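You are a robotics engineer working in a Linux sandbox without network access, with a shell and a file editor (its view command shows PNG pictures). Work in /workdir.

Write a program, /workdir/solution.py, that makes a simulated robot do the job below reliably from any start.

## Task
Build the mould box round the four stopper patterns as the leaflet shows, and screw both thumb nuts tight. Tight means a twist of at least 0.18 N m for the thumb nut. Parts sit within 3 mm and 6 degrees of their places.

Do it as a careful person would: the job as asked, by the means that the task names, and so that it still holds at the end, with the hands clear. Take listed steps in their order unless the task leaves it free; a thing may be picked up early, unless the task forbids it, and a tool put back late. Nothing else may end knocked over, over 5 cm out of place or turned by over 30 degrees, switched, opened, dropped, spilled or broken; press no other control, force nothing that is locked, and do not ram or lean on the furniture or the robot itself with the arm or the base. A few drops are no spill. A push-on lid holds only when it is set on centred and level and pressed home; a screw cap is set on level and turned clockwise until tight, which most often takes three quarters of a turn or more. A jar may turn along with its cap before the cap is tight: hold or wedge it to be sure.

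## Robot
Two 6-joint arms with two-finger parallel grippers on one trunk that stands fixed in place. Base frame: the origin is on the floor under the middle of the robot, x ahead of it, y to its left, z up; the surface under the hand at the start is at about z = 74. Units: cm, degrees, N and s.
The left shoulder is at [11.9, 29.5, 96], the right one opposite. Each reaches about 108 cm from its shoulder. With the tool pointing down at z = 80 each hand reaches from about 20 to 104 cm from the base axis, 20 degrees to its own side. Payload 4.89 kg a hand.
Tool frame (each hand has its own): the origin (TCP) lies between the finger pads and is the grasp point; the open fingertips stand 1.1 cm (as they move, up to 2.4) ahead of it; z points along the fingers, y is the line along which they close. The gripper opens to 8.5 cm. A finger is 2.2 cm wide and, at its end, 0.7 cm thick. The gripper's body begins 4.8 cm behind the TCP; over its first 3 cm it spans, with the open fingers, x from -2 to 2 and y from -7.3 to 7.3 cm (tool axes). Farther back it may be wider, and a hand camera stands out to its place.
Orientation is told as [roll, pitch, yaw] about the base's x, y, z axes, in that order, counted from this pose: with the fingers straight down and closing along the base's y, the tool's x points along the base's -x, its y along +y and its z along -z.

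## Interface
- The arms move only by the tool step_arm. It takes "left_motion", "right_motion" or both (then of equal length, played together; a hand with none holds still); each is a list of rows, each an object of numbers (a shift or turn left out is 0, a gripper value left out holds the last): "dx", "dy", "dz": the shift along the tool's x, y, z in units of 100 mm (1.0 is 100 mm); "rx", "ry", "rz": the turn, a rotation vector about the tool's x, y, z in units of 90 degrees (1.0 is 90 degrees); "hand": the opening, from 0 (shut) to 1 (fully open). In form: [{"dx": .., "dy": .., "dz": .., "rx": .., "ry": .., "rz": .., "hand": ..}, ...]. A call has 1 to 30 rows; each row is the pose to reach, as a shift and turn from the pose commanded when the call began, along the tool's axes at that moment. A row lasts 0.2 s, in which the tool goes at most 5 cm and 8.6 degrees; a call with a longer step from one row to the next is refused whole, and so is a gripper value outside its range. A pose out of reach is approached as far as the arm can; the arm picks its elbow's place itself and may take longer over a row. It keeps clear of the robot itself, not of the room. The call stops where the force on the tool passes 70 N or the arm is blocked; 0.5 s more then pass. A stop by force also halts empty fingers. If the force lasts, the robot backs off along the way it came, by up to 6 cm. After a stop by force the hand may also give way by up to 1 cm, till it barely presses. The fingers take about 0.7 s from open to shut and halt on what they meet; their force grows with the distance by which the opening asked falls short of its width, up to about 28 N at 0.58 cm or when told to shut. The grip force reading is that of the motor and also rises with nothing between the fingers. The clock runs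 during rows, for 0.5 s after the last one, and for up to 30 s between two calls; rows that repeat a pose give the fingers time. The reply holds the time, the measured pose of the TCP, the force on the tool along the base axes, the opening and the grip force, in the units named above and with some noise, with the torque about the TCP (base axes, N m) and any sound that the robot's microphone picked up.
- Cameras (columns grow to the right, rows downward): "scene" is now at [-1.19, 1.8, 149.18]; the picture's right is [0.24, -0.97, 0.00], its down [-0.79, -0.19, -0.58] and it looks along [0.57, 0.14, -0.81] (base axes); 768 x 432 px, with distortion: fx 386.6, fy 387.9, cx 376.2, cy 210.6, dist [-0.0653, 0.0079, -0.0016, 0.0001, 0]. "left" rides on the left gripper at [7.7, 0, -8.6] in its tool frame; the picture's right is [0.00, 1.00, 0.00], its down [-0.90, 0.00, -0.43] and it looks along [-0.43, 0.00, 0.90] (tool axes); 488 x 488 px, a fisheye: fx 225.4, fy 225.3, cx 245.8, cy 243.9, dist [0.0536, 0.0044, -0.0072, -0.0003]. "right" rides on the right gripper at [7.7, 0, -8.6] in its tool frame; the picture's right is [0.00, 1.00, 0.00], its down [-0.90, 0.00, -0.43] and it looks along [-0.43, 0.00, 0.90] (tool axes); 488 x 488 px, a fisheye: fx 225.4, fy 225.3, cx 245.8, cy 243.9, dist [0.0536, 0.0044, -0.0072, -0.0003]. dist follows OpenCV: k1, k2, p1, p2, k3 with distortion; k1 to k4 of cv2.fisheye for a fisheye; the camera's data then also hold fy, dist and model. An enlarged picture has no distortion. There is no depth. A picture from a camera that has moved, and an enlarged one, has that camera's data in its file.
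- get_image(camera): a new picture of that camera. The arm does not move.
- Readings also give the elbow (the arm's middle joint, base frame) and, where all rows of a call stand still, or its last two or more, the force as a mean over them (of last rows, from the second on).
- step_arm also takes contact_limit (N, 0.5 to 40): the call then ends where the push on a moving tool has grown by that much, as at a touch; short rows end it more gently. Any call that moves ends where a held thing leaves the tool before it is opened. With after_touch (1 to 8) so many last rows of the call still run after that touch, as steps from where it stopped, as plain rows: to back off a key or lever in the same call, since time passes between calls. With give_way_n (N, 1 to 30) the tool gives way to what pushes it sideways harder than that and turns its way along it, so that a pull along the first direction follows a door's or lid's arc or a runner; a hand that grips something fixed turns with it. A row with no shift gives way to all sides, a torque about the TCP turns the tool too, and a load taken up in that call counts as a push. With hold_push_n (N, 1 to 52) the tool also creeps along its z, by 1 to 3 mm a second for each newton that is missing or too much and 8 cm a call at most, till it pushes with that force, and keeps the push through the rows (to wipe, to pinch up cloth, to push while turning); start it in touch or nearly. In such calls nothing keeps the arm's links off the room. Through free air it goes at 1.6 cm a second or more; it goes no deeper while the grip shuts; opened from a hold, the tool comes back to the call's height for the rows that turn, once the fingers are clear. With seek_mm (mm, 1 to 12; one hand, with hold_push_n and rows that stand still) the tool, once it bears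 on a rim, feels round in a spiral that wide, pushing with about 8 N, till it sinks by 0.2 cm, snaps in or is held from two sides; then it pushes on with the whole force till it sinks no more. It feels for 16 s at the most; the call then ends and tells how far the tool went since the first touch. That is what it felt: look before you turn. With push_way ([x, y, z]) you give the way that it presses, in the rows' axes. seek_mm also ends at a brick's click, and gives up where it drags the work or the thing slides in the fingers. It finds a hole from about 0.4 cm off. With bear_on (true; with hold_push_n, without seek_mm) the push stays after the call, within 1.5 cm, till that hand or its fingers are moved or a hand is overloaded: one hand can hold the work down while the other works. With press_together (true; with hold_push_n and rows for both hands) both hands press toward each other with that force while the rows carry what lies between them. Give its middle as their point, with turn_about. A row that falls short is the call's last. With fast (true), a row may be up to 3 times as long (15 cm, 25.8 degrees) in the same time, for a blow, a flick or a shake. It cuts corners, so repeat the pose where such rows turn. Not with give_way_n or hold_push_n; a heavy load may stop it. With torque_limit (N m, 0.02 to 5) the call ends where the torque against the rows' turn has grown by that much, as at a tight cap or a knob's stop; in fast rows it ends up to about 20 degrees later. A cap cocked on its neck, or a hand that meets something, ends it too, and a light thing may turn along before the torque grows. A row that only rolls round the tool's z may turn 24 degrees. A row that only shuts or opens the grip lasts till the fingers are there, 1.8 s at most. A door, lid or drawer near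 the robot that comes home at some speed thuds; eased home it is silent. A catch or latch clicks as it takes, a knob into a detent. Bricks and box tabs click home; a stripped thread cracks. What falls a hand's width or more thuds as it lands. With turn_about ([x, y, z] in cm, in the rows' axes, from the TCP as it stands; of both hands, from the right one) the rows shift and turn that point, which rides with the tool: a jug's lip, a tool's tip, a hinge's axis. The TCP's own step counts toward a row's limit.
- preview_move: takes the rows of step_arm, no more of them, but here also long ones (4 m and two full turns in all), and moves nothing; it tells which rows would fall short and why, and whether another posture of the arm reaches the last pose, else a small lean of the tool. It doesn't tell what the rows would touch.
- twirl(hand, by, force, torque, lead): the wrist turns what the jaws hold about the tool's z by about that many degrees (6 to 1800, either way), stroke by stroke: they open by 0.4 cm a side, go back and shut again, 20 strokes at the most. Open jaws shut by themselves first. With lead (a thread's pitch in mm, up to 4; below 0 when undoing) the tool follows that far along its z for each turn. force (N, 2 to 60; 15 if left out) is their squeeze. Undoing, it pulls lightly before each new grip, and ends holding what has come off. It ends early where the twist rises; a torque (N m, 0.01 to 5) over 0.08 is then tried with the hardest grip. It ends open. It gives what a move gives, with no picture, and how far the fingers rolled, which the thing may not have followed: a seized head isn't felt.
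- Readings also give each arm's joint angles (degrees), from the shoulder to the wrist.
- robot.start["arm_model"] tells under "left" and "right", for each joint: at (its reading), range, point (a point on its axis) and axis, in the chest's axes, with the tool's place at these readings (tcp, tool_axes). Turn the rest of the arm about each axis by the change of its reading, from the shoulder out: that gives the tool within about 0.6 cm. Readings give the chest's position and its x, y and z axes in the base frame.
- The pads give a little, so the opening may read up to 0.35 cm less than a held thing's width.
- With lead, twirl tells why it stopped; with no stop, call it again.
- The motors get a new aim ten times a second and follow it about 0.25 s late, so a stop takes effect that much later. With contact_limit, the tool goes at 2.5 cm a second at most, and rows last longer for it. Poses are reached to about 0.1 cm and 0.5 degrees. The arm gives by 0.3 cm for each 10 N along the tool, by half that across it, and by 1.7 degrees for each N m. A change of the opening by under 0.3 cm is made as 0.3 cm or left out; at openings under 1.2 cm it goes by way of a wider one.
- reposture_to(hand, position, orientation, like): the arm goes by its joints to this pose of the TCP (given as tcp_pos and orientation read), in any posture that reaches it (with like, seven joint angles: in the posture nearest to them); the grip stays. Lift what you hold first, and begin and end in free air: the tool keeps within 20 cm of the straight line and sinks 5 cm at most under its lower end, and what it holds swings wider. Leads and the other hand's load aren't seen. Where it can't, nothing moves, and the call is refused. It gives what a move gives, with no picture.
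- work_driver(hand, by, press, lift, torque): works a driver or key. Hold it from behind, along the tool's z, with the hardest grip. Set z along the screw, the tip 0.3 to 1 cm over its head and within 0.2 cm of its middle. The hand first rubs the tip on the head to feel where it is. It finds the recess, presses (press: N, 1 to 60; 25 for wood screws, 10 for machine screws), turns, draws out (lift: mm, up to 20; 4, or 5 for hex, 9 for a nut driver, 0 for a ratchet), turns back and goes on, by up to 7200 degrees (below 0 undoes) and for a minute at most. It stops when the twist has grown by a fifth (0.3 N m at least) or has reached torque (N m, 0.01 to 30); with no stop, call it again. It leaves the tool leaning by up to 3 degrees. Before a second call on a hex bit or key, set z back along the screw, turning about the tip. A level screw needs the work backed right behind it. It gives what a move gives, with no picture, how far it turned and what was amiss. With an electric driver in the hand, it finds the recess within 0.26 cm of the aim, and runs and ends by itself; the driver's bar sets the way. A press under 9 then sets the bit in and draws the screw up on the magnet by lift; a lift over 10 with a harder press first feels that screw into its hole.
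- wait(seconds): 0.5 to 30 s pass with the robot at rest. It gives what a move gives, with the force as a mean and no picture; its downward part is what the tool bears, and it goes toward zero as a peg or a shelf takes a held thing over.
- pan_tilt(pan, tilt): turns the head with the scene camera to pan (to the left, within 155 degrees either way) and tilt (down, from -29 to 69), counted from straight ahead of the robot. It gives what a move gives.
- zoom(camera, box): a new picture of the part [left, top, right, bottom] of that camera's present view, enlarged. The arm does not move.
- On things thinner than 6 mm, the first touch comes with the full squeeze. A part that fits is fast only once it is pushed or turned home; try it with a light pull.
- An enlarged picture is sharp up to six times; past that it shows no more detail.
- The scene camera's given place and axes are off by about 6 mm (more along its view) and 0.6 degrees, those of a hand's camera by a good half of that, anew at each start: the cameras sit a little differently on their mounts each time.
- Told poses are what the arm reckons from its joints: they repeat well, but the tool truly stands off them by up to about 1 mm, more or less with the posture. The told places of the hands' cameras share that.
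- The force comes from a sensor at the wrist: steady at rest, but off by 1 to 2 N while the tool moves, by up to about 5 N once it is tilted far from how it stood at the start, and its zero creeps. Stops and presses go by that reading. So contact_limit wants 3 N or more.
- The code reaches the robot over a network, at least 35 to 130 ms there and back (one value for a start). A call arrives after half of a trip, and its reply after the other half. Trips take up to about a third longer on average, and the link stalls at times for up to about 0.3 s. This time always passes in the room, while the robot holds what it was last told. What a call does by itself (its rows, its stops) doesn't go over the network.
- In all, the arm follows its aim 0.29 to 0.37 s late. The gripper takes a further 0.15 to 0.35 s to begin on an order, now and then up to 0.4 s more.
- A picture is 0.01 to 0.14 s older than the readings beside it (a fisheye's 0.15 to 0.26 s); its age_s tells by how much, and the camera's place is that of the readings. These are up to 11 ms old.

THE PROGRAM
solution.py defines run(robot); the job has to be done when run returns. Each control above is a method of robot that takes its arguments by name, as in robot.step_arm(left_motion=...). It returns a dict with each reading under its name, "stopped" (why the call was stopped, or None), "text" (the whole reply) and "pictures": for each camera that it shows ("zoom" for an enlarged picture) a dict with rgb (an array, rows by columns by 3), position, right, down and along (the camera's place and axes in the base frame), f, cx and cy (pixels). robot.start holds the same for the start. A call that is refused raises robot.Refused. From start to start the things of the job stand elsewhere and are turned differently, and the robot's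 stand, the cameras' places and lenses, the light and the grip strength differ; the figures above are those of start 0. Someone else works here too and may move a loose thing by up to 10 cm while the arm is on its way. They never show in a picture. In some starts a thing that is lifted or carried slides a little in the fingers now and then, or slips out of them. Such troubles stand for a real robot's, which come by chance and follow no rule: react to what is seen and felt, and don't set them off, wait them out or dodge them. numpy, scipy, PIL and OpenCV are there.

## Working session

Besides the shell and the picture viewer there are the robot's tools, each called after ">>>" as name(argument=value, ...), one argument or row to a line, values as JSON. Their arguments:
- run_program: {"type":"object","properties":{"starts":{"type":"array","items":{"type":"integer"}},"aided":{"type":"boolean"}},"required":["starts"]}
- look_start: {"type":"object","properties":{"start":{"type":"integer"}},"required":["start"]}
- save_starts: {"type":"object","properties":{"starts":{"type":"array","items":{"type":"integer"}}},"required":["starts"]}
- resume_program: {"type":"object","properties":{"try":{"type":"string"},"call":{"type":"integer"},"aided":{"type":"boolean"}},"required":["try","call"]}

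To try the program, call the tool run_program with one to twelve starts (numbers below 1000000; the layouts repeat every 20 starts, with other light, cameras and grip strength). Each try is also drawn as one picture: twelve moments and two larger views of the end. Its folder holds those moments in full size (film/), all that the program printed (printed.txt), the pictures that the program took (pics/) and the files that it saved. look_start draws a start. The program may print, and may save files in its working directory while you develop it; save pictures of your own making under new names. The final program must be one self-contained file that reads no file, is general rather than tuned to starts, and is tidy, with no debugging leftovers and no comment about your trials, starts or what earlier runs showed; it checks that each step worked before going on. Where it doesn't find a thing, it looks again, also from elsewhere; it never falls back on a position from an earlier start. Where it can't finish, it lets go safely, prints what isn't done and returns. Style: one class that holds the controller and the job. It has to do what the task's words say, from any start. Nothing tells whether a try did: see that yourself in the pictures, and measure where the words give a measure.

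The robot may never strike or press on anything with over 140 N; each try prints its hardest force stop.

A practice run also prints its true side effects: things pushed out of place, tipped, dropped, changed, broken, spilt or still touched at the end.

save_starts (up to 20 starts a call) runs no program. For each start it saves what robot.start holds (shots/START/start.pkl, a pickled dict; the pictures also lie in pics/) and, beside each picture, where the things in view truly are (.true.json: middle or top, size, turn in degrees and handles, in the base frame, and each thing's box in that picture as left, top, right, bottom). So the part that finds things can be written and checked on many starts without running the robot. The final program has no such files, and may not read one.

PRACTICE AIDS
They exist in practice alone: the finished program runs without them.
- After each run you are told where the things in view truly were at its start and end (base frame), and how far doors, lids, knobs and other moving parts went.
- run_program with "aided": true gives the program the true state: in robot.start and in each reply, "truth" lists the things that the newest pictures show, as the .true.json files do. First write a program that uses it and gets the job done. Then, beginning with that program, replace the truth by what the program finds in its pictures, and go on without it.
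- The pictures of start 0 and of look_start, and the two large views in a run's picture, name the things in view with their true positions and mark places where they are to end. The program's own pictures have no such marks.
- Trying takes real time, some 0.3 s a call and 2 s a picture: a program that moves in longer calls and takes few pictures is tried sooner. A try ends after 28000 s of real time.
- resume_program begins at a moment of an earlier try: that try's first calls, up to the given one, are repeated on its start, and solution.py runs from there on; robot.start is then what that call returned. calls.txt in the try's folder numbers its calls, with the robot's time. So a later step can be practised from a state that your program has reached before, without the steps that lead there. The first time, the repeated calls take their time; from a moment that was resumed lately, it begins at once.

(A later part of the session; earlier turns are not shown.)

>>> run_program(
  starts=[41,44,47,50,55,56,57,46,52,54,59,40],
)

```text
start 41: the program ran to its end; ended at 1936 s after 845 calls; force stops 0; side effects: none; picture: runs/016_start41/film.png
truly, at the start (base frame, cm): mould box base middle [72.5, 7.9, 78.8], turned -99.0 degrees; ball stopper pattern middle [63.8, -17.0, 76.2], turned -6.0 degrees; faceted stopper pattern middle [76.6, -14.2, 76.2], turned -30.0 degrees; pointed stopper pattern middle [93.9, -19.4, 76.5], turned -101.0 degrees; drum stopper pattern middle [67.3, -9.7, 76.0], turned 86.0 degrees; locating dome middle [87.7, -11.7, 74.9], turned 137.0 degrees; locating dome middle [69.8, -30.7, 74.9], turned -149.0 degrees; locating dome middle [55.3, -0.1, 74.9], turned -90.0 degrees; locating dome middle [68.5,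 -22.3, 74.9], turned -168.0 degrees; corner post middle [89.9, 28.0, 77.5], turned -91.0 degrees; corner post middle [86.6, 23.0, 77.5], turned -56.0 degrees; corner post middle [57.3, 16.3, 77.5], turned 52.0 degrees; corner post middle [86.8, 40.9, 77.5], turned 166.0 degrees; long wall middle [64.7, 33.6, 77.5], turned -65.0 degrees; long wall middle [68.7, 35.5, 77.5], turned -65.0 degrees; short wall middle [70.7, 41.7, 77.5], turned -65.0 degrees
truly, at the end (base frame, cm): mould box base middle [72.4, 7.9, 78.8], turned -99.0 degrees; ball stopper pattern middle [73.2, 13.0, 78.0], turned -75.0 degrees; faceted stopper pattern middle [72.7, 9.5, 78.0], turned 81.0 degrees; pointed stopper pattern middle [72.2, 6.2, 78.3], turned -21.0 degrees; drum stopper pattern middle [71.6, 2.8, 77.8], turned 137.0 degrees; locating dome middle [75.6, 10.8, 76.7], turned 113.0 degrees; locating dome middle [74.6, 4.2, 76.7], turned 172.0 degrees; locating dome middle [70.2, 11.7, 76.7], turned -69.0 degrees; locating dome middle [69.2, 5.0, 76.7], turned -177.0 degrees; corner post middle [77.9, 15.7, 78.3], turned 81.0 degrees; corner post middle [75.3, -1.1, 78.3], turned -99.0 degrees; corner post middle [67.0, 0.2, 78.3], turned 81.0 degrees; corner post middle [69.6, 17.0, 78.3], turned 171.0 degrees; long wall middle [68.3, 8.5, 78.8], turned -99.0 degrees; long wall middle [76.6, 7.2, 78.8], turned -99.0 degrees; short wall middle [73.8, 16.3, 78.8], turned -9.0 degrees
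The mould box is built and both thumb nuts are tight.

start 44: the program ran to its end; ended at 1422 s after 927 calls; force stops 0; side effects: none; picture: runs/016_start44/film.png
truly, at the start (base frame, cm): mould box base middle [67.0, 14.5, 78.8], turned -90.0 degrees; ball stopper pattern middle [63.4, -26.0, 76.2], turned 3.0 degrees; faceted stopper pattern middle [50.9, 17.7, 76.2], turned -168.0 degrees; pointed stopper pattern middle [59.7, -1.6, 76.5], turned -158.0 degrees; drum stopper pattern middle [80.5, -9.0, 76.0], turned 69.0 degrees; locating dome middle [81.4, -1.2, 74.9], turned 103.0 degrees; locating dome middle [68.2, -16.9, 74.9], turned 20.0 degrees; locating dome middle [74.8, -1.8, 74.9], turned 72.0 degrees; locating dome middle [87.5, -17.5, 74.9], turned -84.0 degrees; corner post middle [95.9, 45.8, 77.5], turned -136.0 degrees; corner post middle [51.4, 33.3, 77.5], turned 70.0 degrees; corner post middle [76.4, 5.8, 77.5], turned -178.0 degrees; corner post middle [86.7, 41.8, 77.5], turned 158.0 degrees; long wall middle [68.0, 40.4, 77.5], turned -78.0 degrees; long wall middle [72.3, 41.3, 77.5], turned -78.0 degrees; short wall middle [75.6, 46.9, 77.5], turned -78.0 degrees
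truly, at the end (base frame, cm): mould box base middle [67.0, 14.5, 78.8], turned -90.0 degrees; ball stopper pattern middle [67.0, 19.6, 78.0], turned 92.0 degrees; faceted stopper pattern middle [67.0, 16.2, 78.0], turned -180.0 degrees; pointed stopper pattern middle [67.0, 12.8, 78.3], turned -159.0 degrees; drum stopper pattern middle [67.0, 9.4, 77.8], turned 128.0 degrees; locating dome middle [69.7, 11.1, 76.7], turned -157.0 degrees; locating dome middle [64.3, 17.9, 76.7], turned 4.0 degrees; locating dome middle [71.3, 6.1, 75.5], turned 75.0 degrees; locating dome middle [64.3, 11.1, 76.7], turned -108.0 degrees; corner post middle [95.9, 45.8, 77.5], turned -136.0 degrees; corner post middle [51.4, 33.3, 77.5], turned 70.0 degrees; corner post middle [76.4, 14.6, 75.0], turned -172.0 degrees; corner post middle [86.7, 41.8, 77.5], turned 158.0 degrees; long wall middle [68.0, 40.4, 77.5], turned -78.0 degrees; long wall middle [72.3, 41.3, 77.5], turned -78.0 degrees; short wall middle [75.6, 46.9, 77.5], turned -78.0 degrees
Stopped: no locating dome was found
Not done: 1 x locating dome, 4 x corner post, 2 x long wall, 2 x short wall, 1 x clamp bar, 2 x thumb nut, 1 x funnel, tightening the thumb nuts

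start 47: the program ran to its end; ended at 2213 s after 941 calls; force stops 0; side effects: none; picture: runs/016_start47/film.png
truly, at the start (base frame, cm): mould box base middle [52.3, 5.5, 78.8], turned 89.0 degrees; ball stopper pattern middle [66.0, -39.6, 76.2], turned -157.0 degrees; faceted stopper pattern middle [58.5, -19.2, 76.2], turned -129.0 degrees; pointed stopper pattern middle [79.2, -17.3, 76.5], turned -59.0 degrees; drum stopper pattern middle [61.3, -31.4, 76.0], turned 156.0 degrees; locating dome middle [80.4, -29.3, 74.9], turned 141.0 degrees; locating dome middle [43.3, -31.2, 74.9], turned -139.0 degrees; locating dome middle [42.2, -0.5, 74.9], turned -54.0 degrees; locating dome middle [77.5, -10.6, 74.9], turned 103.0 degrees; corner post middle [44.7, 28.9, 77.5], turned -87.0 degrees; corner post middle [63.0, 14.7, 77.5], turned 6.0 degrees; corner post middle [63.2, 49.8, 77.5], turned 71.0 degrees; corner post middle [89.9, 30.2, 77.5], turned 26.0 degrees; long wall middle [58.1, 31.7, 77.5], turned -88.0 degrees; long wall middle [62.5, 31.8, 77.5], turned -88.0 degrees; short wall middle [66.7, 36.7, 77.5], turned -88.0 degrees
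truly, at the end (base frame, cm): mould box base middle [52.2, 5.4, 78.8], turned 89.0 degrees; ball stopper pattern middle [52.1, 0.3, 78.0], turned -148.0 degrees; faceted stopper pattern middle [52.2, 3.7, 78.0], turned -46.0 degrees; pointed stopper pattern middle [52.3, 7.1, 78.3], turned 16.0 degrees; drum stopper pattern middle [52.3, 10.5, 77.8], turned -115.0 degrees; locating dome middle [54.9, 2.0, 76.7], turned 145.0 degrees; locating dome middle [55.0, 8.8, 76.7], turned -141.0 degrees; locating dome middle [49.5, 8.9, 76.7], turned -55.0 degrees; locating dome middle [49.4, 2.1, 76.7], turned 87.0 degrees; corner post middle [48.2, 14.0, 78.3], turned -92.0 degrees; corner post middle [47.8, -3.0, 78.3], turned -1.0 degrees; corner post middle [56.2, -3.1, 78.3], turned 89.0 degrees; corner post middle [56.6, 13.8, 78.3], turned 89.0 degrees; long wall middle [56.4, 5.4, 78.8], turned 88.0 degrees; long wall middle [48.0, 5.6, 78.8], turned 89.0 degrees; short wall middle [52.0, -3.0, 78.8], turned 179.0 degrees
The mould box is built and both thumb nuts are tight.

start 50: the program ran to its end; ended at 2829 s after 1274 calls; force stops 0; side effects: none; picture: runs/016_start50/film.png
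truly, at the start (base frame, cm): mould box base middle [71.1, 1.2, 78.8], turned -87.0 degrees; ball stopper pattern middle [53.8, -31.2, 76.2], turned -79.0 degrees; faceted stopper pattern middle [52.9, -38.4, 76.2], turned 161.0 degrees; pointed stopper pattern middle [67.6, -25.8, 76.5], turned -119.0 degrees; drum stopper pattern middle [81.2, -24.7, 76.0], turned 73.0 degrees; locating dome middle [80.3, -14.4, 74.9], turned 17.0 degrees; locating dome middle [81.0, -9.6, 74.9], turned 14.0 degrees; locating dome middle [76.7, -19.3, 74.9], turned -136.0 degrees; corner post middle [103.5, 25.8, 77.5], turned -24.0 degrees; corner post middle [91.1, 30.6, 77.5], turned -82.0 degrees; corner post middle [61.3, 35.2, 77.5], turned -121.0 degrees; corner post middle [58.2, -5.3, 77.5], turned 156.0 degrees; long wall middle [71.2, 29.3, 77.5], turned -110.0 degrees; long wall middle [75.4, 27.8, 77.5], turned -110.0 degrees; short wall middle [81.1, 30.9, 77.5], turned -110.0 degrees; short wall middle [77.9, 21.8, 77.5], turned -110.0 degrees
truly, at the end (base frame, cm): mould box base middle [71.1, 1.3, 78.8], turned -88.0 degrees; ball stopper pattern middle [70.9, 6.4, 78.0], turned 18.0 degrees; faceted stopper pattern middle [71.1, 3.1, 78.0], turned -42.0 degrees; pointed stopper pattern middle [71.2, -0.3, 78.3], turned -24.0 degrees; drum stopper pattern middle [71.4, -3.7, 77.8], turned -162.0 degrees; locating dome middle [68.6, -2.2, 76.7], turned 93.0 degrees; locating dome middle [74.0, -1.9, 76.7], turned -14.0 degrees; locating dome middle [68.2, 4.6, 76.7], turned -134.0 degrees; corner post middle [75.0, 10.0, 78.3], turned 2.0 degrees; corner post middle [75.7, -7.0, 78.3], turned -89.0 degrees; corner post middle [66.6, 9.6, 78.3], turned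 -88.0 degrees; corner post middle [67.3, -7.3, 78.3], turned 93.0 degrees; long wall middle [66.9, 1.2, 78.8], turned -88.0 degrees; long wall middle [75.3, 1.5, 78.8], turned 92.0 degrees; short wall middle [71.6, -7.1, 78.8], turned -178.0 degrees; short wall middle [70.9, 9.8, 78.8], turned -177.0 degrees
The mould box is built and both thumb nuts are tight.

start 55: the program ran to its end; ended at 2199 s after 1079 calls; force stops 0; side effects: none; picture: runs/016_start55/film.png
truly, at the start (base frame, cm): mould box base middle [49.6, 12.5, 78.8], turned -83.0 degrees; ball stopper pattern middle [62.9, 9.0, 76.2], turned 175.0 degrees; faceted stopper pattern middle [71.6, -4.2, 76.2], turned 123.0 degrees; pointed stopper pattern middle [63.9, -21.1, 76.5], turned 72.0 degrees; drum stopper pattern middle [54.8, -33.2, 76.0], turned 87.0 degrees; locating dome middle [37.4, -16.1, 74.9], turned -151.0 degrees; locating dome middle [49.2, -22.2, 74.9], turned 46.0 degrees; locating dome middle [44.8, -12.9, 74.9], turned -8.0 degrees; locating dome middle [68.1, 4.9, 74.9], turned 51.0 degrees; corner post middle [91.9, 49.6, 77.5], turned 89.0 degrees; corner post middle [78.7, 45.5, 77.5], turned 122.0 degrees; corner post middle [42.3, 30.7, 77.5], turned -166.0 degrees; corner post middle [69.7, 22.2, 77.5], turned 171.0 degrees; long wall middle [63.1, 40.4, 77.5], turned -98.0 degrees; long wall middle [67.4, 39.8, 77.5], turned -98.0 degrees; short wall middle [72.4, 43.9, 77.5], turned -98.0 degrees
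truly, at the end (base frame, cm): mould box base middle [49.6, 12.5, 78.8], turned -83.0 degrees; ball stopper pattern middle [48.9, 17.6, 78.0], turned 107.0 degrees; faceted stopper pattern middle [49.3, 14.2, 78.0], turned 97.0 degrees; pointed stopper pattern middle [49.8, 10.8, 78.3], turned -160.0 degrees; drum stopper pattern middle [50.2, 7.4, 77.8], turned 130.0 degrees; locating dome middle [52.7, 9.5, 76.7], turned -159.0 degrees; locating dome middle [51.8, 16.3, 76.7], turned 38.0 degrees; locating dome middle [47.3, 8.9, 76.7], turned 44.0 degrees; locating dome middle [46.4, 15.6, 76.7], turned 73.0 degrees; corner post middle [54.8, 4.7, 78.3], turned 96.0 degrees; corner post middle [46.5, 3.5, 78.3], turned 97.0 degrees; corner post middle [52.6, 21.5, 78.3], turned -172.0 degrees; corner post middle [44.4, 20.5, 78.3], turned -173.0 degrees; long wall middle [53.8, 13.1, 78.8], turned 97.0 degrees; long wall middle [45.4, 12.1, 78.8], turned 97.0 degrees; short wall middle [53.2, 35.1, 74.2], turned -61.0 degrees
Stopped: the left arm was stopped on its way: it fell short
Not done: 1 x short wall, 1 x clamp bar, 2 x thumb nut, 1 x funnel, tightening the thumb nuts

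start 56: the program ran to its end; ended at 956 s after 647 calls; force stops 0; side effects: none; picture: runs/016_start56/film.png
truly, at the start (base frame, cm): mould box base middle [64.5, 7.0, 78.8], turned -175.0 degrees; ball stopper pattern middle [60.0, -6.8, 76.2], turned -55.0 degrees; faceted stopper pattern middle [57.7, -15.8, 76.2], turned 119.0 degrees; pointed stopper pattern middle [63.9, -22.4, 76.5], turned -27.0 degrees; drum stopper pattern middle [52.7, -28.2, 76.0], turned 52.0 degrees; locating dome middle [76.5, -19.2, 74.9], turned -105.0 degrees; locating dome middle [87.8, -32.9, 74.9], turned -88.0 degrees; locating dome middle [89.0, -24.8, 74.9], turned 32.0 degrees; locating dome middle [88.2, -19.6, 74.9], turned 22.0 degrees; corner post middle [93.1, 33.7, 77.5], turned -54.0 degrees; corner post middle [76.7, 45.1, 77.5], turned 19.0 degrees; corner post middle [54.4, 20.5, 77.5], turned 141.0 degrees; corner post middle [64.3, 24.3, 77.5], turned 105.0 degrees; long wall middle [68.8, 27.0, 77.5], turned -90.0 degrees; long wall middle [73.2, 27.0, 77.5], turned -90.0 degrees; short wall middle [77.6, 31.8, 77.5], turned -90.0 degrees
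truly, at the end (base frame, cm): mould box base middle [64.5, 7.0, 78.8], turned -175.0 degrees; ball stopper pattern middle [69.6, 7.4, 78.0], turned -77.0 degrees; faceted stopper pattern middle [66.2, 7.1, 78.0], turned 140.0 degrees; pointed stopper pattern middle [62.8, 6.8, 78.3], turned -23.0 degrees; drum stopper pattern middle [59.4, 6.6, 77.8], turned 57.0 degrees; locating dome middle [61.0, 9.4, 76.7], turned -26.0 degrees; locating dome middle [67.7, 9.9, 76.7], turned 6.0 degrees; locating dome middle [85.2, -19.8, 74.7], turned 90.0 degrees; locating dome middle [61.4, 4.0, 76.7], turned 131.0 degrees; corner post middle [93.1, 33.7, 77.5], turned -54.0 degrees; corner post middle [76.7, 45.1, 77.5], turned 19.0 degrees; corner post middle [54.4, 20.5, 77.5], turned 141.0 degrees; corner post middle [64.3, 24.3, 77.5], turned 105.0 degrees; long wall middle [68.8, 27.0, 77.5], turned -90.0 degrees; long wall middle [73.2, 27.0, 77.5], turned -90.0 degrees; short wall middle [77.6, 31.8, 77.5], turned -90.0 degrees
Stopped: no locating dome was found
Not done: 1 x locating dome, 4 x corner post, 2 x long wall, 2 x short wall, 1 x clamp bar, 2 x thumb nut, 1 x funnel, tightening the thumb nuts

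start 57: the program ran to its end; ended at 2194 s after 965 calls; force stops 0; side effects: none; picture: runs/016_start57/film.png
truly, at the start (base frame, cm): mould box base middle [67.0, 19.5, 78.8], turned -90.0 degrees; ball stopper pattern middle [95.4, -7.5, 76.2], turned 70.0 degrees; faceted stopper pattern middle [51.4, 25.8, 76.2], turned -107.0 degrees; pointed stopper pattern middle [80.4, -5.1, 76.5], turned -115.0 degrees; drum stopper pattern middle [51.4, 5.3, 76.0], turned 134.0 degrees; locating dome middle [72.9, -7.4, 74.9], turned 159.0 degrees; locating dome middle [53.0, 16.9, 74.9], turned -169.0 degrees; locating dome middle [57.6, -9.0, 74.9], turned -178.0 degrees; locating dome middle [82.8, 3.9, 74.9], turned 72.0 degrees; corner post middle [76.3, 28.0, 77.5], turned -10.0 degrees; corner post middle [52.4, 41.8, 77.5], turned -139.0 degrees; corner post middle [98.7, 49.4, 77.5], turned -19.0 degrees; corner post middle [56.2, 29.3, 77.5], turned -174.0 degrees; long wall middle [66.2, 47.0, 77.5], turned -103.0 degrees; long wall middle [70.5, 46.0, 77.5], turned -103.0 degrees; short wall middle [75.8, 49.7, 77.5], turned -103.0 degrees
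truly, at the end (base frame, cm): mould box base middle [66.9, 19.5, 78.8], turned -90.0 degrees; ball stopper pattern middle [67.0, 24.6, 78.0], turned -33.0 degrees; faceted stopper pattern middle [67.0, 21.2, 78.0], turned -180.0 degrees; pointed stopper pattern middle [66.9, 17.8, 78.3], turned 139.0 degrees; drum stopper pattern middle [66.9, 14.4, 77.8], turned 20.0 degrees; locating dome middle [64.2, 16.1, 76.7], turned 178.0 degrees; locating dome middle [64.2, 22.9, 76.7], turned -155.0 degrees; locating dome middle [69.6, 16.1, 76.7], turned -148.0 degrees; locating dome middle [69.7, 22.9, 76.7], turned 158.0 degrees; corner post middle [71.1, 28.0, 78.3], turned 0.0 degrees; corner post middle [62.7, 11.0, 78.3], turned -180.0 degrees; corner post middle [71.1, 11.0, 78.3], turned -90.0 degrees; corner post middle [62.7, 28.0, 78.3], turned 180.0 degrees; long wall middle [62.7, 19.5, 78.8], turned 90.0 degrees; long wall middle [71.1, 19.4, 78.8], turned 90.0 degrees; short wall middle [67.0, 27.9, 78.8], turned -180.0 degrees
The mould box is built and both thumb nuts are tight.

start 46: the program ran to its end; ended at 1906 s after 850 calls; force stops 0; side effects: none; picture: runs/016_start46/film.png
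truly, at the start (base frame, cm): mould box base middle [55.0, 17.5, 78.8], turned -156.0 degrees; ball stopper pattern middle [52.0, 1.1, 76.2], turned 147.0 degrees; faceted stopper pattern middle [49.6, -24.5, 76.2], turned -103.0 degrees; pointed stopper pattern middle [65.9, 1.9, 76.5], turned 22.0 degrees; drum stopper pattern middle [59.7, -18.6, 76.0], turned 64.0 degrees; locating dome middle [57.3, -14.3, 74.9], turned -118.0 degrees; locating dome middle [56.3, -26.2, 74.9], turned 165.0 degrees; locating dome middle [82.9, -16.0, 74.9], turned 150.0 degrees; locating dome middle [84.1, -12.2, 74.9], turned -138.0 degrees; corner post middle [50.2, 40.1, 77.5], turned -76.0 degrees; corner post middle [78.4, 41.8, 77.5], turned -174.0 degrees; corner post middle [85.8, 47.6, 77.5], turned -12.0 degrees; corner post middle [35.5, 22.6, 77.5], turned -45.0 degrees; long wall middle [57.8, 43.4, 77.5], turned -93.0 degrees; long wall middle [62.2, 43.2, 77.5], turned -93.0 degrees; short wall middle [66.8, 47.8, 77.5], turned -93.0 degrees
truly, at the end (base frame, cm): mould box base middle [55.0, 17.6, 78.8], turned -156.0 degrees; ball stopper pattern middle [59.6, 19.6, 78.0], turned -159.0 degrees; faceted stopper pattern middle [56.5, 18.3, 78.0], turned -66.0 degrees; pointed stopper pattern middle [53.4, 16.9, 78.3], turned 62.0 degrees; drum stopper pattern middle [50.3, 15.5, 77.8], turned 132.0 degrees; locating dome middle [57.0, 21.5, 76.7], turned -139.0 degrees; locating dome middle [50.8, 18.6, 76.7], turned -81.0 degrees; locating dome middle [59.2, 16.4, 76.7], turned -111.0 degrees; locating dome middle [53.0, 13.7, 76.7], turned 66.0 degrees; corner post middle [61.0, 24.9, 78.3], turned -66.0 degrees; corner post middle [45.5, 17.9,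 78.3], turned -155.0 degrees; corner post middle [49.0, 10.3, 78.3], turned -156.0 degrees; corner post middle [64.5, 17.2, 78.3], turned 24.0 degrees; long wall middle [53.3, 21.4, 78.8], turned -156.0 degrees; long wall middle [56.8, 13.7, 78.8], turned -156.0 degrees; short wall middle [47.3, 14.1, 78.8], turned 114.0 degrees
The mould box is built and both thumb nuts are tight.

start 52: the program ran to its end; ended at 2040 s after 877 calls; force stops 0; side effects: none; picture: runs/016_start52/film.png
truly, at the start (base frame, cm): mould box base middle [47.9, 7.9, 78.8], turned -8.0 degrees; ball stopper pattern middle [84.7, -22.8, 76.2], turned -41.0 degrees; faceted stopper pattern middle [37.7, -33.0, 76.2], turned 140.0 degrees; pointed stopper pattern middle [60.4, -17.3, 76.5], turned -141.0 degrees; drum stopper pattern middle [57.4, -9.2, 76.0], turned 7.0 degrees; locating dome middle [61.6, -9.0, 74.9], turned -71.0 degrees; locating dome middle [66.4, -0.1, 74.9], turned -63.0 degrees; locating dome middle [46.3, -22.0, 74.9], turned -45.0 degrees; locating dome middle [63.2, -36.8, 74.9], turned 168.0 degrees; corner post middle [73.5, 26.1, 77.5], turned 147.0 degrees; corner post middle [80.3, 42.6, 77.5], turned 28.0 degrees; corner post middle [67.3, 41.6, 77.5], turned -116.0 degrees; corner post middle [59.9, -4.5, 77.5], turned 159.0 degrees; long wall middle [52.4, 40.2, 77.5], turned -83.0 degrees; long wall middle [56.7, 40.7, 77.5], turned -83.0 degrees; short wall middle [60.5, 46.0, 77.5], turned -83.0 degrees
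truly, at the end (base frame, cm): mould box base middle [47.9, 7.9, 78.8], turned -7.0 degrees; ball stopper pattern middle [42.8, 8.5, 78.0], turned -92.0 degrees; faceted stopper pattern middle [46.1, 8.1, 78.0], turned -142.0 degrees; pointed stopper pattern middle [49.6, 7.7, 78.3], turned -163.0 degrees; drum stopper pattern middle [52.9, 7.2, 77.8], turned -30.0 degrees; locating dome middle [51.6, 10.1, 76.7], turned 42.0 degrees; locating dome middle [50.9, 4.7, 76.7], turned -40.0 degrees; locating dome middle [44.2, 5.6, 76.7], turned 22.0 degrees; locating dome middle [44.9, 11.0, 76.7], turned -149.0 degrees; corner post middle [55.8, 2.6, 78.3], turned 174.0 degrees; corner post middle [39.0, 4.8, 78.3], turned -7.0 degrees; corner post middle [40.0, 13.1, 78.3], turned 173.0 degrees; corner post middle [56.9, 11.0, 78.3], turned 173.0 degrees; long wall middle [48.4, 12.0, 78.8], turned 173.0 degrees; long wall middle [47.4, 3.7, 78.8], turned 173.0 degrees; short wall middle [56.4, 6.8, 78.8], turned 82.0 degrees
The mould box is built and both thumb nuts are tight.

start 54: the program ran to its end; ended at 1946 s after 863 calls; force stops 0; side effects: none; picture: runs/016_start54/film.png
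truly, at the start (base frame, cm): mould box base middle [57.6, 3.8, 78.8], turned -92.0 degrees; ball stopper pattern middle [70.2, -21.0, 76.2], turned 51.0 degrees; faceted stopper pattern middle [58.8, -16.2, 76.2], turned -173.0 degrees; pointed stopper pattern middle [52.7, -15.9, 76.5], turned -150.0 degrees; drum stopper pattern middle [47.4, -20.0, 76.0], turned 19.0 degrees; locating dome middle [47.3, -8.0, 74.9], turned -132.0 degrees; locating dome middle [80.5, -17.6, 74.9], turned -145.0 degrees; locating dome middle [63.4, -21.8, 74.9], turned -163.0 degrees; locating dome middle [59.1, -22.4, 74.9], turned 60.0 degrees; corner post middle [76.9, 37.5, 77.5], turned 69.0 degrees; corner post middle [88.9, 34.1, 77.5], turned 58.0 degrees; corner post middle [72.3, 45.5, 77.5], turned -134.0 degrees; corner post middle [35.7, 13.9, 77.5], turned -83.0 degrees; long wall middle [51.9, 29.0, 77.5], turned -88.0 degrees; long wall middle [56.3, 29.2, 77.5], turned -88.0 degrees; short wall middle [60.5, 34.1, 77.5], turned -88.0 degrees
truly, at the end (base frame, cm): mould box base middle [57.5, 3.8, 78.8], turned -92.0 degrees; ball stopper pattern middle [57.7, 8.9, 78.0], turned 80.0 degrees; faceted stopper pattern middle [57.6, 5.5, 78.0], turned -137.0 degrees; pointed stopper pattern middle [57.4, 2.1, 78.3], turned -77.0 degrees; drum stopper pattern middle [57.4, -1.3, 77.8], turned 62.0 degrees; locating dome middle [54.7, 0.5, 76.7], turned -151.0 degrees; locating dome middle [60.1, 0.3, 76.7], turned -71.0 degrees; locating dome middle [60.3, 7.1, 76.7], turned 124.0 degrees; locating dome middle [54.9, 7.3, 76.7], turned 58.0 degrees; corner post middle [53.5, 12.5, 78.3], turned 89.0 degrees; corner post middle [61.5, -4.8, 78.3], turned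 178.0 degrees; corner post middle [62.0, 12.2, 78.3], turned -2.0 degrees; corner post middle [53.1, -4.6, 78.3], turned -91.0 degrees; long wall middle [61.8, 3.7, 78.8], turned -92.0 degrees; long wall middle [53.3, 3.9, 78.8], turned -91.0 degrees; short wall middle [57.8, 12.4, 78.8], turned 178.0 degrees
The mould box is built and both thumb nuts are tight.

start 59: the program ran to its end; ended at 2322 s after 994 calls; force stops 0; side effects: none; picture: runs/016_start59/film.png
truly, at the start (base frame, cm): mould box base middle [62.8, 14.3, 78.8], turned 78.0 degrees; ball stopper pattern middle [42.6, 16.9, 76.2], turned -20.0 degrees; faceted stopper pattern middle [72.4, -26.5, 76.2], turned -28.0 degrees; pointed stopper pattern middle [52.7, -10.6, 76.5], turned -86.0 degrees; drum stopper pattern middle [46.4, -18.3, 76.0], turned -174.0 degrees; locating dome middle [71.6, -4.5, 74.9], turned 171.0 degrees; locating dome middle [64.3, -9.5, 74.9], turned 15.0 degrees; locating dome middle [55.5, -2.1, 74.9], turned -11.0 degrees; locating dome middle [47.1, -2.4, 74.9], turned 86.0 degrees; corner post middle [68.4, 35.8, 77.5], turned -69.0 degrees; corner post middle [76.4, 55.8, 77.5], turned 173.0 degrees; corner post middle [70.6, 45.8, 77.5], turned 37.0 degrees; corner post middle [59.7, 33.8, 77.5], turned -115.0 degrees; long wall middle [50.1, 52.2, 77.5], turned -106.0 degrees; long wall middle [54.3, 50.9, 77.5], turned -106.0 degrees; short wall middle [59.9, 54.3, 77.5], turned -106.0 degrees
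truly, at the end (base frame, cm): mould box base middle [62.5, 14.4, 78.8], turned 78.0 degrees; ball stopper pattern middle [61.5, 9.5, 78.0], turned -167.0 degrees; faceted stopper pattern middle [62.2, 12.7, 78.0], turned -56.0 degrees; pointed stopper pattern middle [62.9, 16.1, 78.3], turned -23.0 degrees; drum stopper pattern middle [63.5, 19.4, 77.8], turned -110.0 degrees; locating dome middle [65.8, 17.3, 76.7], turned -170.0 degrees; locating dome middle [64.5, 10.5, 76.7], turned 34.0 degrees; locating dome middle [59.2, 11.7, 76.7], turned 45.0 degrees; locating dome middle [60.5, 18.3, 76.7], turned 105.0 degrees; corner post middle [60.1, 23.7, 78.3], turned -102.0 degrees; corner post middle [56.7, 7.0, 78.3], turned 169.0 degrees; corner post middle [64.9, 5.3, 78.3], turned -11.0 degrees; corner post middle [68.3, 21.9, 78.3], turned -102.0 degrees; long wall middle [58.4, 15.3, 78.8], turned 78.0 degrees; long wall middle [66.6, 13.5, 78.8], turned 78.0 degrees; short wall middle [60.8, 6.1, 78.8], turned 168.0 degrees
The mould box is built and both thumb nuts are tight.

start 40: the program ran to its end; ended at 2367 s after 1036 calls; force stops 0; side effects: none; picture: runs/016_start40/film.png
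truly, at the start (base frame, cm): mould box base middle [51.1, 14.5, 78.8], turned -59.0 degrees; ball stopper pattern middle [77.2, -24.7, 76.2], turned 127.0 degrees; faceted stopper pattern middle [35.1, -18.2, 76.2], turned -7.0 degrees; pointed stopper pattern middle [35.0, 1.4, 76.5], turned 45.0 degrees; drum stopper pattern middle [64.5, 33.5, 76.0], turned -28.0 degrees; locating dome middle [59.2, -16.6, 74.9], turned -88.0 degrees; locating dome middle [66.5, 4.7, 74.9], turned 164.0 degrees; locating dome middle [65.7, -5.9, 74.9], turned 92.0 degrees; locating dome middle [63.6, -19.4, 74.9], turned -20.0 degrees; corner post middle [69.5, 58.6, 77.5], turned 11.0 degrees; corner post middle [93.3, 48.5, 77.5], turned 37.0 degrees; corner post middle [67.9, -1.9, 77.5], turned -134.0 degrees; corner post middle [64.8, 46.2, 77.5], turned 126.0 degrees; long wall middle [50.2, 46.4, 77.5], turned -90.0 degrees; long wall middle [54.6, 46.4, 77.5], turned -90.0 degrees; short wall middle [59.0, 51.2, 77.5], turned -90.0 degrees
truly, at the end (base frame, cm): 
The mould box is built and both thumb nuts are tight.
```

```bash
cd /workdir && grep -c DROP runs/016*/log.txt | tr '\n' ' '; echo; BAD=1 W=420 python dev/drops.py '016*' | cut -c1-520 | head -60
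```

```text
runs/016_start40/log.txt:10 runs/016_start41/log.txt:7 runs/016_start44/log.txt:2 runs/016_start46/log.txt:5 runs/016_start47/log.txt:6 runs/016_start50/log.txt:9 runs/016_start52/log.txt:6 runs/016_start54/log.txt:6 runs/016_start55/log.txt:3 runs/016_start56/log.txt:2 runs/016_start57/log.txt:8 runs/016_start59/log.txt:9 
## 016_start40 10 events
   locating dome c304 DROP #121[50.5,10.1,76.7]t0 P(r p-0 s0 r1.8 D)
   clamp bar c822 DROP #295[60.0,20.5,74.5]t0 P(l R2.81 r1.4) !850:slipped out of fin #306[66.6,21.0,74.5]t0 P(l p-0 s0 r1.1 D) OK
## 016_start41 7 events
## 016_start44 4 events
   locating dome c193 DROP #79none #103[71.2,5.5,76.0]t93 #107none P(r p-0 s0 r2.9 D) OK
   locating dome c287 !287:is not where it wa #125[95.4,-13.4,74.8]t0 P(r p-0 s0 r1.8 D)
   locating dome c313 DROP #136[74.6,3.9,74.6]t94 P(r p94 s0 r-0.1) !334:right hand met som #145[74.6,3.9,74.7]t98 P(r p98 s30 r-0.1) !355:right hand met som #154[74.6,3.9,74.6]t92 P(l p92 s-30 r-0.1) !379:left hand met some #164[74.5,3.8,74.7]t95 P(l p95 s0 r-0.1) SLIDE P(r p-0 s15 r2.2) P(r p-0 s0 r3.1 D) OK
   locating dome c558 !558:fingers missed #226none #250[71.1,6.0,75.9]t11 #254none #278[71.2,6.0,75.8]t11 #282none !685:no locating dome w #306[71.2,6.0,75.8]t10 #310none !745:no locating dome w #334[71.1,6.0,75.9]t14 #338none !805:no locating dome w #362[70.9,6.0,75.9]t90 #366none !865:no locating dome w #390[71.0,6.0,75.8]t89 #394none !925:no locating dome w
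## 016_start46 5 events
   short wall c486 DROP #185[66.7,47.8,77.4]t180 P(l p0 s0 r3.1 D) P(l p0 s0 r2.9 D) P(l p0 s0 r3.1 D) !514:did not stay in it #198[66.7,47.8,77.4]t0 P(l p0 s0 r3.1 D) P(l p-0 s0 r3.1 D) OK
## 016_start47 8 events
   locating dome c291 !291:is not where it wa #117[87.6,-30.7,74.9]t0 P(r p-0 s0 r4.6 D) OK
   long wall c487 DROP #187[61.6,23.7,79.6]t51 P(l p143 s-15 r0.6) !510:left hand met some #197[60.8,24.4,79.2]t44 P(l R0.41 r0.8) P(l p-0 s0 r5.4 D) !549:is not where it wa #211[44.0,24.1,74.2]t90 P(l p-0 s0 r2.4 D) OK
   funnel c897 !897:is not where it wa #328[66.9,-27.0,75.4]t62 P(r p62 s-45 r0.3 D) OK
## 016_start50 9 events
   ball pattern c193 DROP #86[53.4,-3.6,75.2]t84 P(r p-84 s-15 r0.5) P(r p-84 s-15 r0.9) P(r p87 s-45 r3.7) !234:is not where it wa #102[47.1,-5.4,75.2]t85 P(r p85 s-45 r3.6) P(l p-0 s0 r4.0 D) OK
   locating dome c349 DROP #142[74.3,-1.9,76.8]t0 P(r p-0 s45 r1.1) P(r p0 s30 r0.8)
   locating dome c377 DROP #154[83.6,-26.1,75.5]t0 P(r p0 s0 r2.5 D) #180[75.8,4.3,76.5]t90 P(r R1.38 r0.3) !472:slipped out of fin #191[55.2,0.4,74.7]t92 P(r p-92 s-15 r1.5) P(r p90 s-45 r3.5) P(l p-0 s0 r4.3 D) OK
   long wall c692 DROP #263[61.8,30.7,74.1]t90 P(l edge r2.0 D) SLIDE SLIDE !796:did not go home P(r p-0 s0 r7.6 D) P(r p0 s0 r8.2 D) SLIDE SLIDE OK
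   thumb nut c973 DROP #362[66.8,-22.8,74.8]t0 P(r p-0 s0 r2.9 D) SLIDE #385[72.3,-9.7,83.7]t0 P(r R2.72 r0.6) !1053:slipped out of fin #396[72.2,-9.7,83.7]t0 P(r R2.72 r0.7) !1079:slipped out of fin #407[72.0,-9.7,83.6]t2 P(r p-0 s0 r4.6 D)
## 016_start52 6 events
## 016_start54 8 events
   locating dome c237 !237:slipped out of fin #99[63.5,-16.6,74.7]t92 P(r p-0 s0 r1.1 D) OK
   corner post c396 !396:did not go home !397:slipped out of fin OK
## 016_start55 5 events
   drum pattern c95 DROP #51[52.9,-37.5,75.9]t180 P(r p-180 s-45 r2.1) !116:is not where it wa #61[52.7,-30.7,75.9]t180 P(r p180 s-45 r2.6) P(r p87 s-45 r2.6) P(r p-0 s0 r4.2 D) OK
   long wall c512 DROP #191[64.4,36.1,80.5]t84 #195none #199none #203none #231[25.5,-34.3,86.3]t153 P(r p-16 s0 r4.5 D) P(r p-16 s0 r4.8 D) P(r p-16 s0 r5.0 D) P(r p-16 s0 r5.2 D) P(r p-16 s0 r5.5 D) !611:did not stay in it #243[50.6,3.2,75.1]t90 P(r edge r-0.1 D) !632:right hand met som #248[72.2,34.6,77.0]t5 #252none #256none #284[22.5,-25.7,82.0]t107 P(l p0 s0 r0.4 D) P(l p-0 s0 r0.4 D) SLIDE OK
   long wall c749 !749:is not where it wa #304[64.5,29.8,76.]t89 P(l edge r2.1 D) OK
   short wall c812 !812:left arm was stopp #320[23.5,-27.6,85.6]t97 #324none #328[22.6,-29.7,82.2]t107 P(l R7.22 r0.8) !839:left arm was stopp #336[22.4,-32.1,80.6]t43 P(r R6.00 r0.6) !865:did not stay in it #345[22.4,-33.5,81.8]t98 #349none #353none #357[24.1,-54.2,81.3]t5 P(r R7.22 r0.8) P(r p4 s-45 r0.3 D) P(r R7.22 r0.7) P(r R0.41 r1.1) !907:is not where it wa #366[20.6,-56.8,74.2]t90 #370none #374[22.3,-45.0,81.3]t
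## 016_start56 3 events
   locating dome c238 DROP #98none #122[85.1,-19.7,74.8]t0 #126none P(r p-0 s0 r1.6 D) SLIDE OK
   locating dome c389 !389:no locating dome w #186[85.1,-19.7,74.8]t0 #190none #194none !457:no locating dome w #218[85.1,-19.7,74.8]t0 #222none #226none !525:no locating dome w #250[85.1,-19.7,74.8]t0 #254none !585:no locating dome w #278[85.1,-19.7,74.8]t0 #282none !645:no locating dome w
## 016_start57 9 events
   drum pattern c88 !88:is not where it wa #50[51.4,11.2,76.0]t0 P(l p-0 s0 r2.1 D)
   short wall c657 DROP #248[77.2,25.9,75.3]t90 P(l R6.00 r0.9) SLIDE P(l p0 s0 r3.2 D) P(l p-0 s0 r3.2 D) !695:is not where it wa #262[73.9,40.2,77.4]t174 P(l p-0 s0 r3.1 D) OK
## 016_start59 9 events
```

```bash
cd /workdir && grep -n "located" runs/016_start56/log.txt | cut -c1-60,130-260 | head -12; python dev/t30.py 016_start56:126 016_start56:190 016_start44:107 016_start44:254 2>&1 | cut -c1-200 | tail -20; cat dev/t30.py
```

```text
170:located ball pattern [68, 69, 70, 71] [69.58,7.46,77.91]
186:located ball pattern [72, 73, 74, 75] [69.58,7.43,78.] t
274:located locating dome [95, 96, 97, 98] none scores 0.36 
315:located locating dome [99, 100, 101, 102, 103, 104, 105,, 120, 121, 122] [85.16,-19.7,74.88] tilt 0.00 yaw -149.01 scores 0.69 0.19 0.18
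326:located locating dome [123, 124, 125, 126] none scores 0
397:located locating dome [135, 136, 137, 138, 139, 140, 1415, 156, 157, 158] [85.17,-19.76,74.88] tilt 0.00 yaw 28.76 scores 0.75 0.14
408:located locating dome [159, 160, 161, 162] none scores 0
451:located locating dome [163, 164, 165, 166, 167, 168, 1693, 184, 185, 186] [85.13,-19.73,74.88] tilt 0.00 yaw 15.56 scores 0.75 0.51 0.44
462:located locating dome [187, 188, 189, 190] none scores 0
474:located locating dome [191, 192, 193, 194] none scores 0
517:located locating dome [195, 196, 197, 198, 199, 200, 2015, 216, 217, 218] [85.15,-19.73,74.88] tilt 0.00 yaw 18.13 scores 0.69 0.52 0.12
528:located locating dome [219, 220, 221, 222] none scores 0
016_start56:126 [(0.34, array([ 85.14, -19.93,  74.78])), (0.0, array([61.31,  4.  , 76.72]))]
016_start56:190 [(0.32, array([ 85.18, -19.95,  74.75])), (0.0, array([68.1,  4.5, 76.7]))]
016_start44:107 [(0.87, array([71.3 ,  5.64, 75.77])), (np.float64(0.35), array([71.1 ,  5.86, 76.97]))]
016_start44:254 [(np.float64(0.74), array([71.21,  6.05, 75.42])), (np.float64(0.28), array([67.67,  7.59, 80.26]))]
from t28 import *
ims=[]
for a in sys.argv[1:]:
    run,n,*p=a.split(':'); run='013_start'+run if '_' not in run else run; n=int(n)
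    a_core.dev.verbose=bool(os.environ.get('V')); V,k,s,c,known,F=relocate(run,n)
    print(a,[(round(f.score,2),middle_of(k,f.pose)) for f in F[:2]])
    p=eval(p[0]) if p else middle_of(k,F[0].pose)
    for v in nearest_views(V,p):
        im=(255*(v.rgb/255.)**.75*(.6+.4*v.free[...,None])).astype(np.uint8)
        if F: draw(v,k,F[0].pose,im)
        r=max(5,k.size+3); cc=crop(v,p,r,im); m=crop(v,p,r,colour_score(v,k.colour)*v.free)>.5
        cc[(m^ndimage.binary_erosion(m))]=(255,0,255); ims.append(cc)
show(ims,4,260)
```

View /workdir/view/a.png

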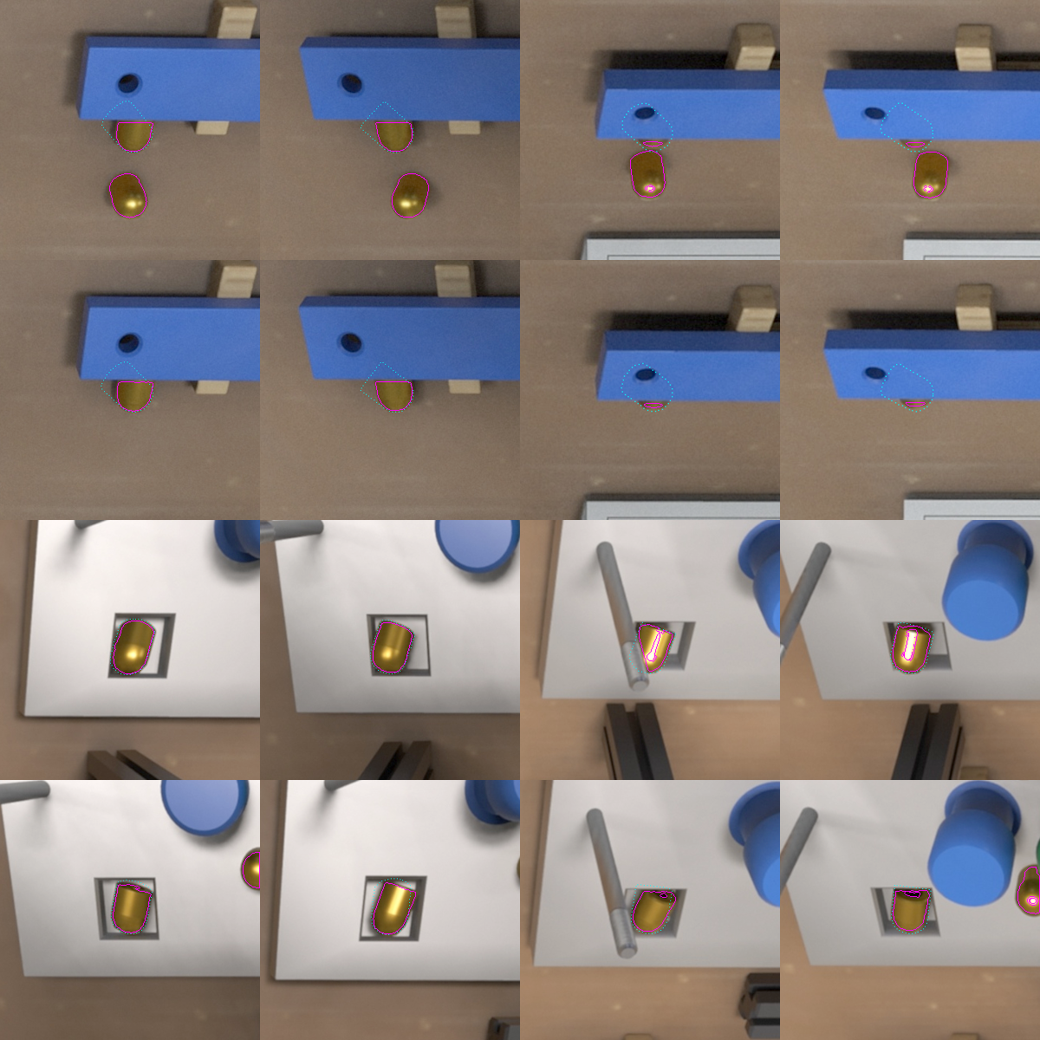

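```bash
cd /workdir && grep -n -B12 "located locating dome \[104" runs/016_start44/log.txt | grep -E "rest|located" | cut -c1-170 | tail -5; grep -E "located" runs/016_start55/log.txt | sed -E 's/\[([0-9]+),[0-9, ]* ([0-9]+)\]/[\1-\2]/' | cut -c1-150 | sed -n 5,24p; python dev/t30.py 016_start55:191 016_start55:195 016_start55:231 "016_start55:243" 2>&1 | cut -c1-200 | tail -4
```

```text
269-   rest locating dome [67.43,7.17,80.92] tilt 65.31 yaw 81.94 q 0.12 sup 0.25 score 0.22
270-   rest locating dome [67.38,7.3,81.09] tilt 0.00 yaw 79.59 q 0.12 sup 0.24 score 0.27
271-   rest locating dome [66.71,3.27,81.95] tilt 79.98 yaw -1.57 q 0 sup 0.06 score 0.04
272-   rest locating dome [65.7,3.13,83.46] tilt 0.00 yaw 14.02 q 0.00 sup 0.07 score 0.10
273:located locating dome [104, 105, 106, 107] none scores 0.40 0.27 0.16
located long wall [169-172] [64.37,29.88,75.97] tilt 84.97 yaw 58.74 scores 0.92 0.63 0.61
located long wall [173-176] [64.35,29.84,75.93] tilt 84.46 yaw 58.79 scores 0.91 0.54 0.33
located short wall [188-191] [64.49,36.16,80.51] tilt 83.55 yaw -64.36 scores 0.64 0.64 0.62
located short wall [192-195] none scores 0.66 0.54 0.51
located short wall [196-199] none scores 0.67 0.59 0.56
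located short wall [200-203] none scores 0.61 0.54 0.38
located short wall [204-227] [25.96,-32.08,86.66] tilt 133.31 yaw 97.25 scores 0.74 0.73 0.71
located short wall [228-231] [25.57,-34.34,86.32] tilt 152.68 yaw 93.28 scores 0.70 0.64 0.62
located short wall [236-239] [54.38,1.43,76.78] tilt 41.95 yaw -162.79 scores 0.69 0.68 0.51
located short wall [240-243] [50.69,3.29,75.19] tilt 90.00 yaw 97.23 scores 0.78 0.59 0.51
located short wall [245-248] [72.25,34.63,77.08] tilt 5.05 yaw 81.57 scores 0.58 0.52 0.46
located short wall [249-252] none scores 0.62 0.59 0.56
located short wall [253-256] none scores 0.64 0.53 0.49
located short wall [257-280] [22.59,-22.9,77.44] tilt 102.77 yaw 16.17 scores 0.76 0.72 0.68
located short wall [281-284] [22.59,-25.78,82.09] tilt 106.92 yaw 89.22 scores 0.71 0.66 0.66
located long wall [297-300] [64.49,29.81,76.02] tilt 90.00 yaw 60.04 scores 0.93 0.54 0.45
located long wall [301-304] [64.5,29.81,76.] tilt 88.90 yaw 59.97 scores 0.86 0.35 0.33
located short wall [317-320] [23.57,-27.61,85.63] tilt 97.21 yaw 7.52 scores 0.66 0.64 0.64
located short wall [321-324] none scores 0.64 0.63 0.05
located short wall [325-328] [22.66,-29.76,82.23] tilt 107.48 yaw 90.03 scores 0.70 0.68 0.27
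016_start55:191 [(np.float64(0.85), array([71.9 , 34.71, 78.25])), (0.65, array([63.92, 36.43, 82.38]))]
016_start55:195 [(0.66, array([64.65, 35.84, 77.96])), (np.float64(0.62), array([68.96, 35.89, 80.22]))]
016_start55:231 [(np.float64(0.68), array([ 25.37, -33.8 ,  86.12])), (0.67, array([ 22.36, -34.31,  81.3 ]))]
016_start55:243 [(np.float64(0.58), array([50.02,  2.95, 76.48])), (np.float64(0.54), array([56.58,  7.84, 77.88]))]
```

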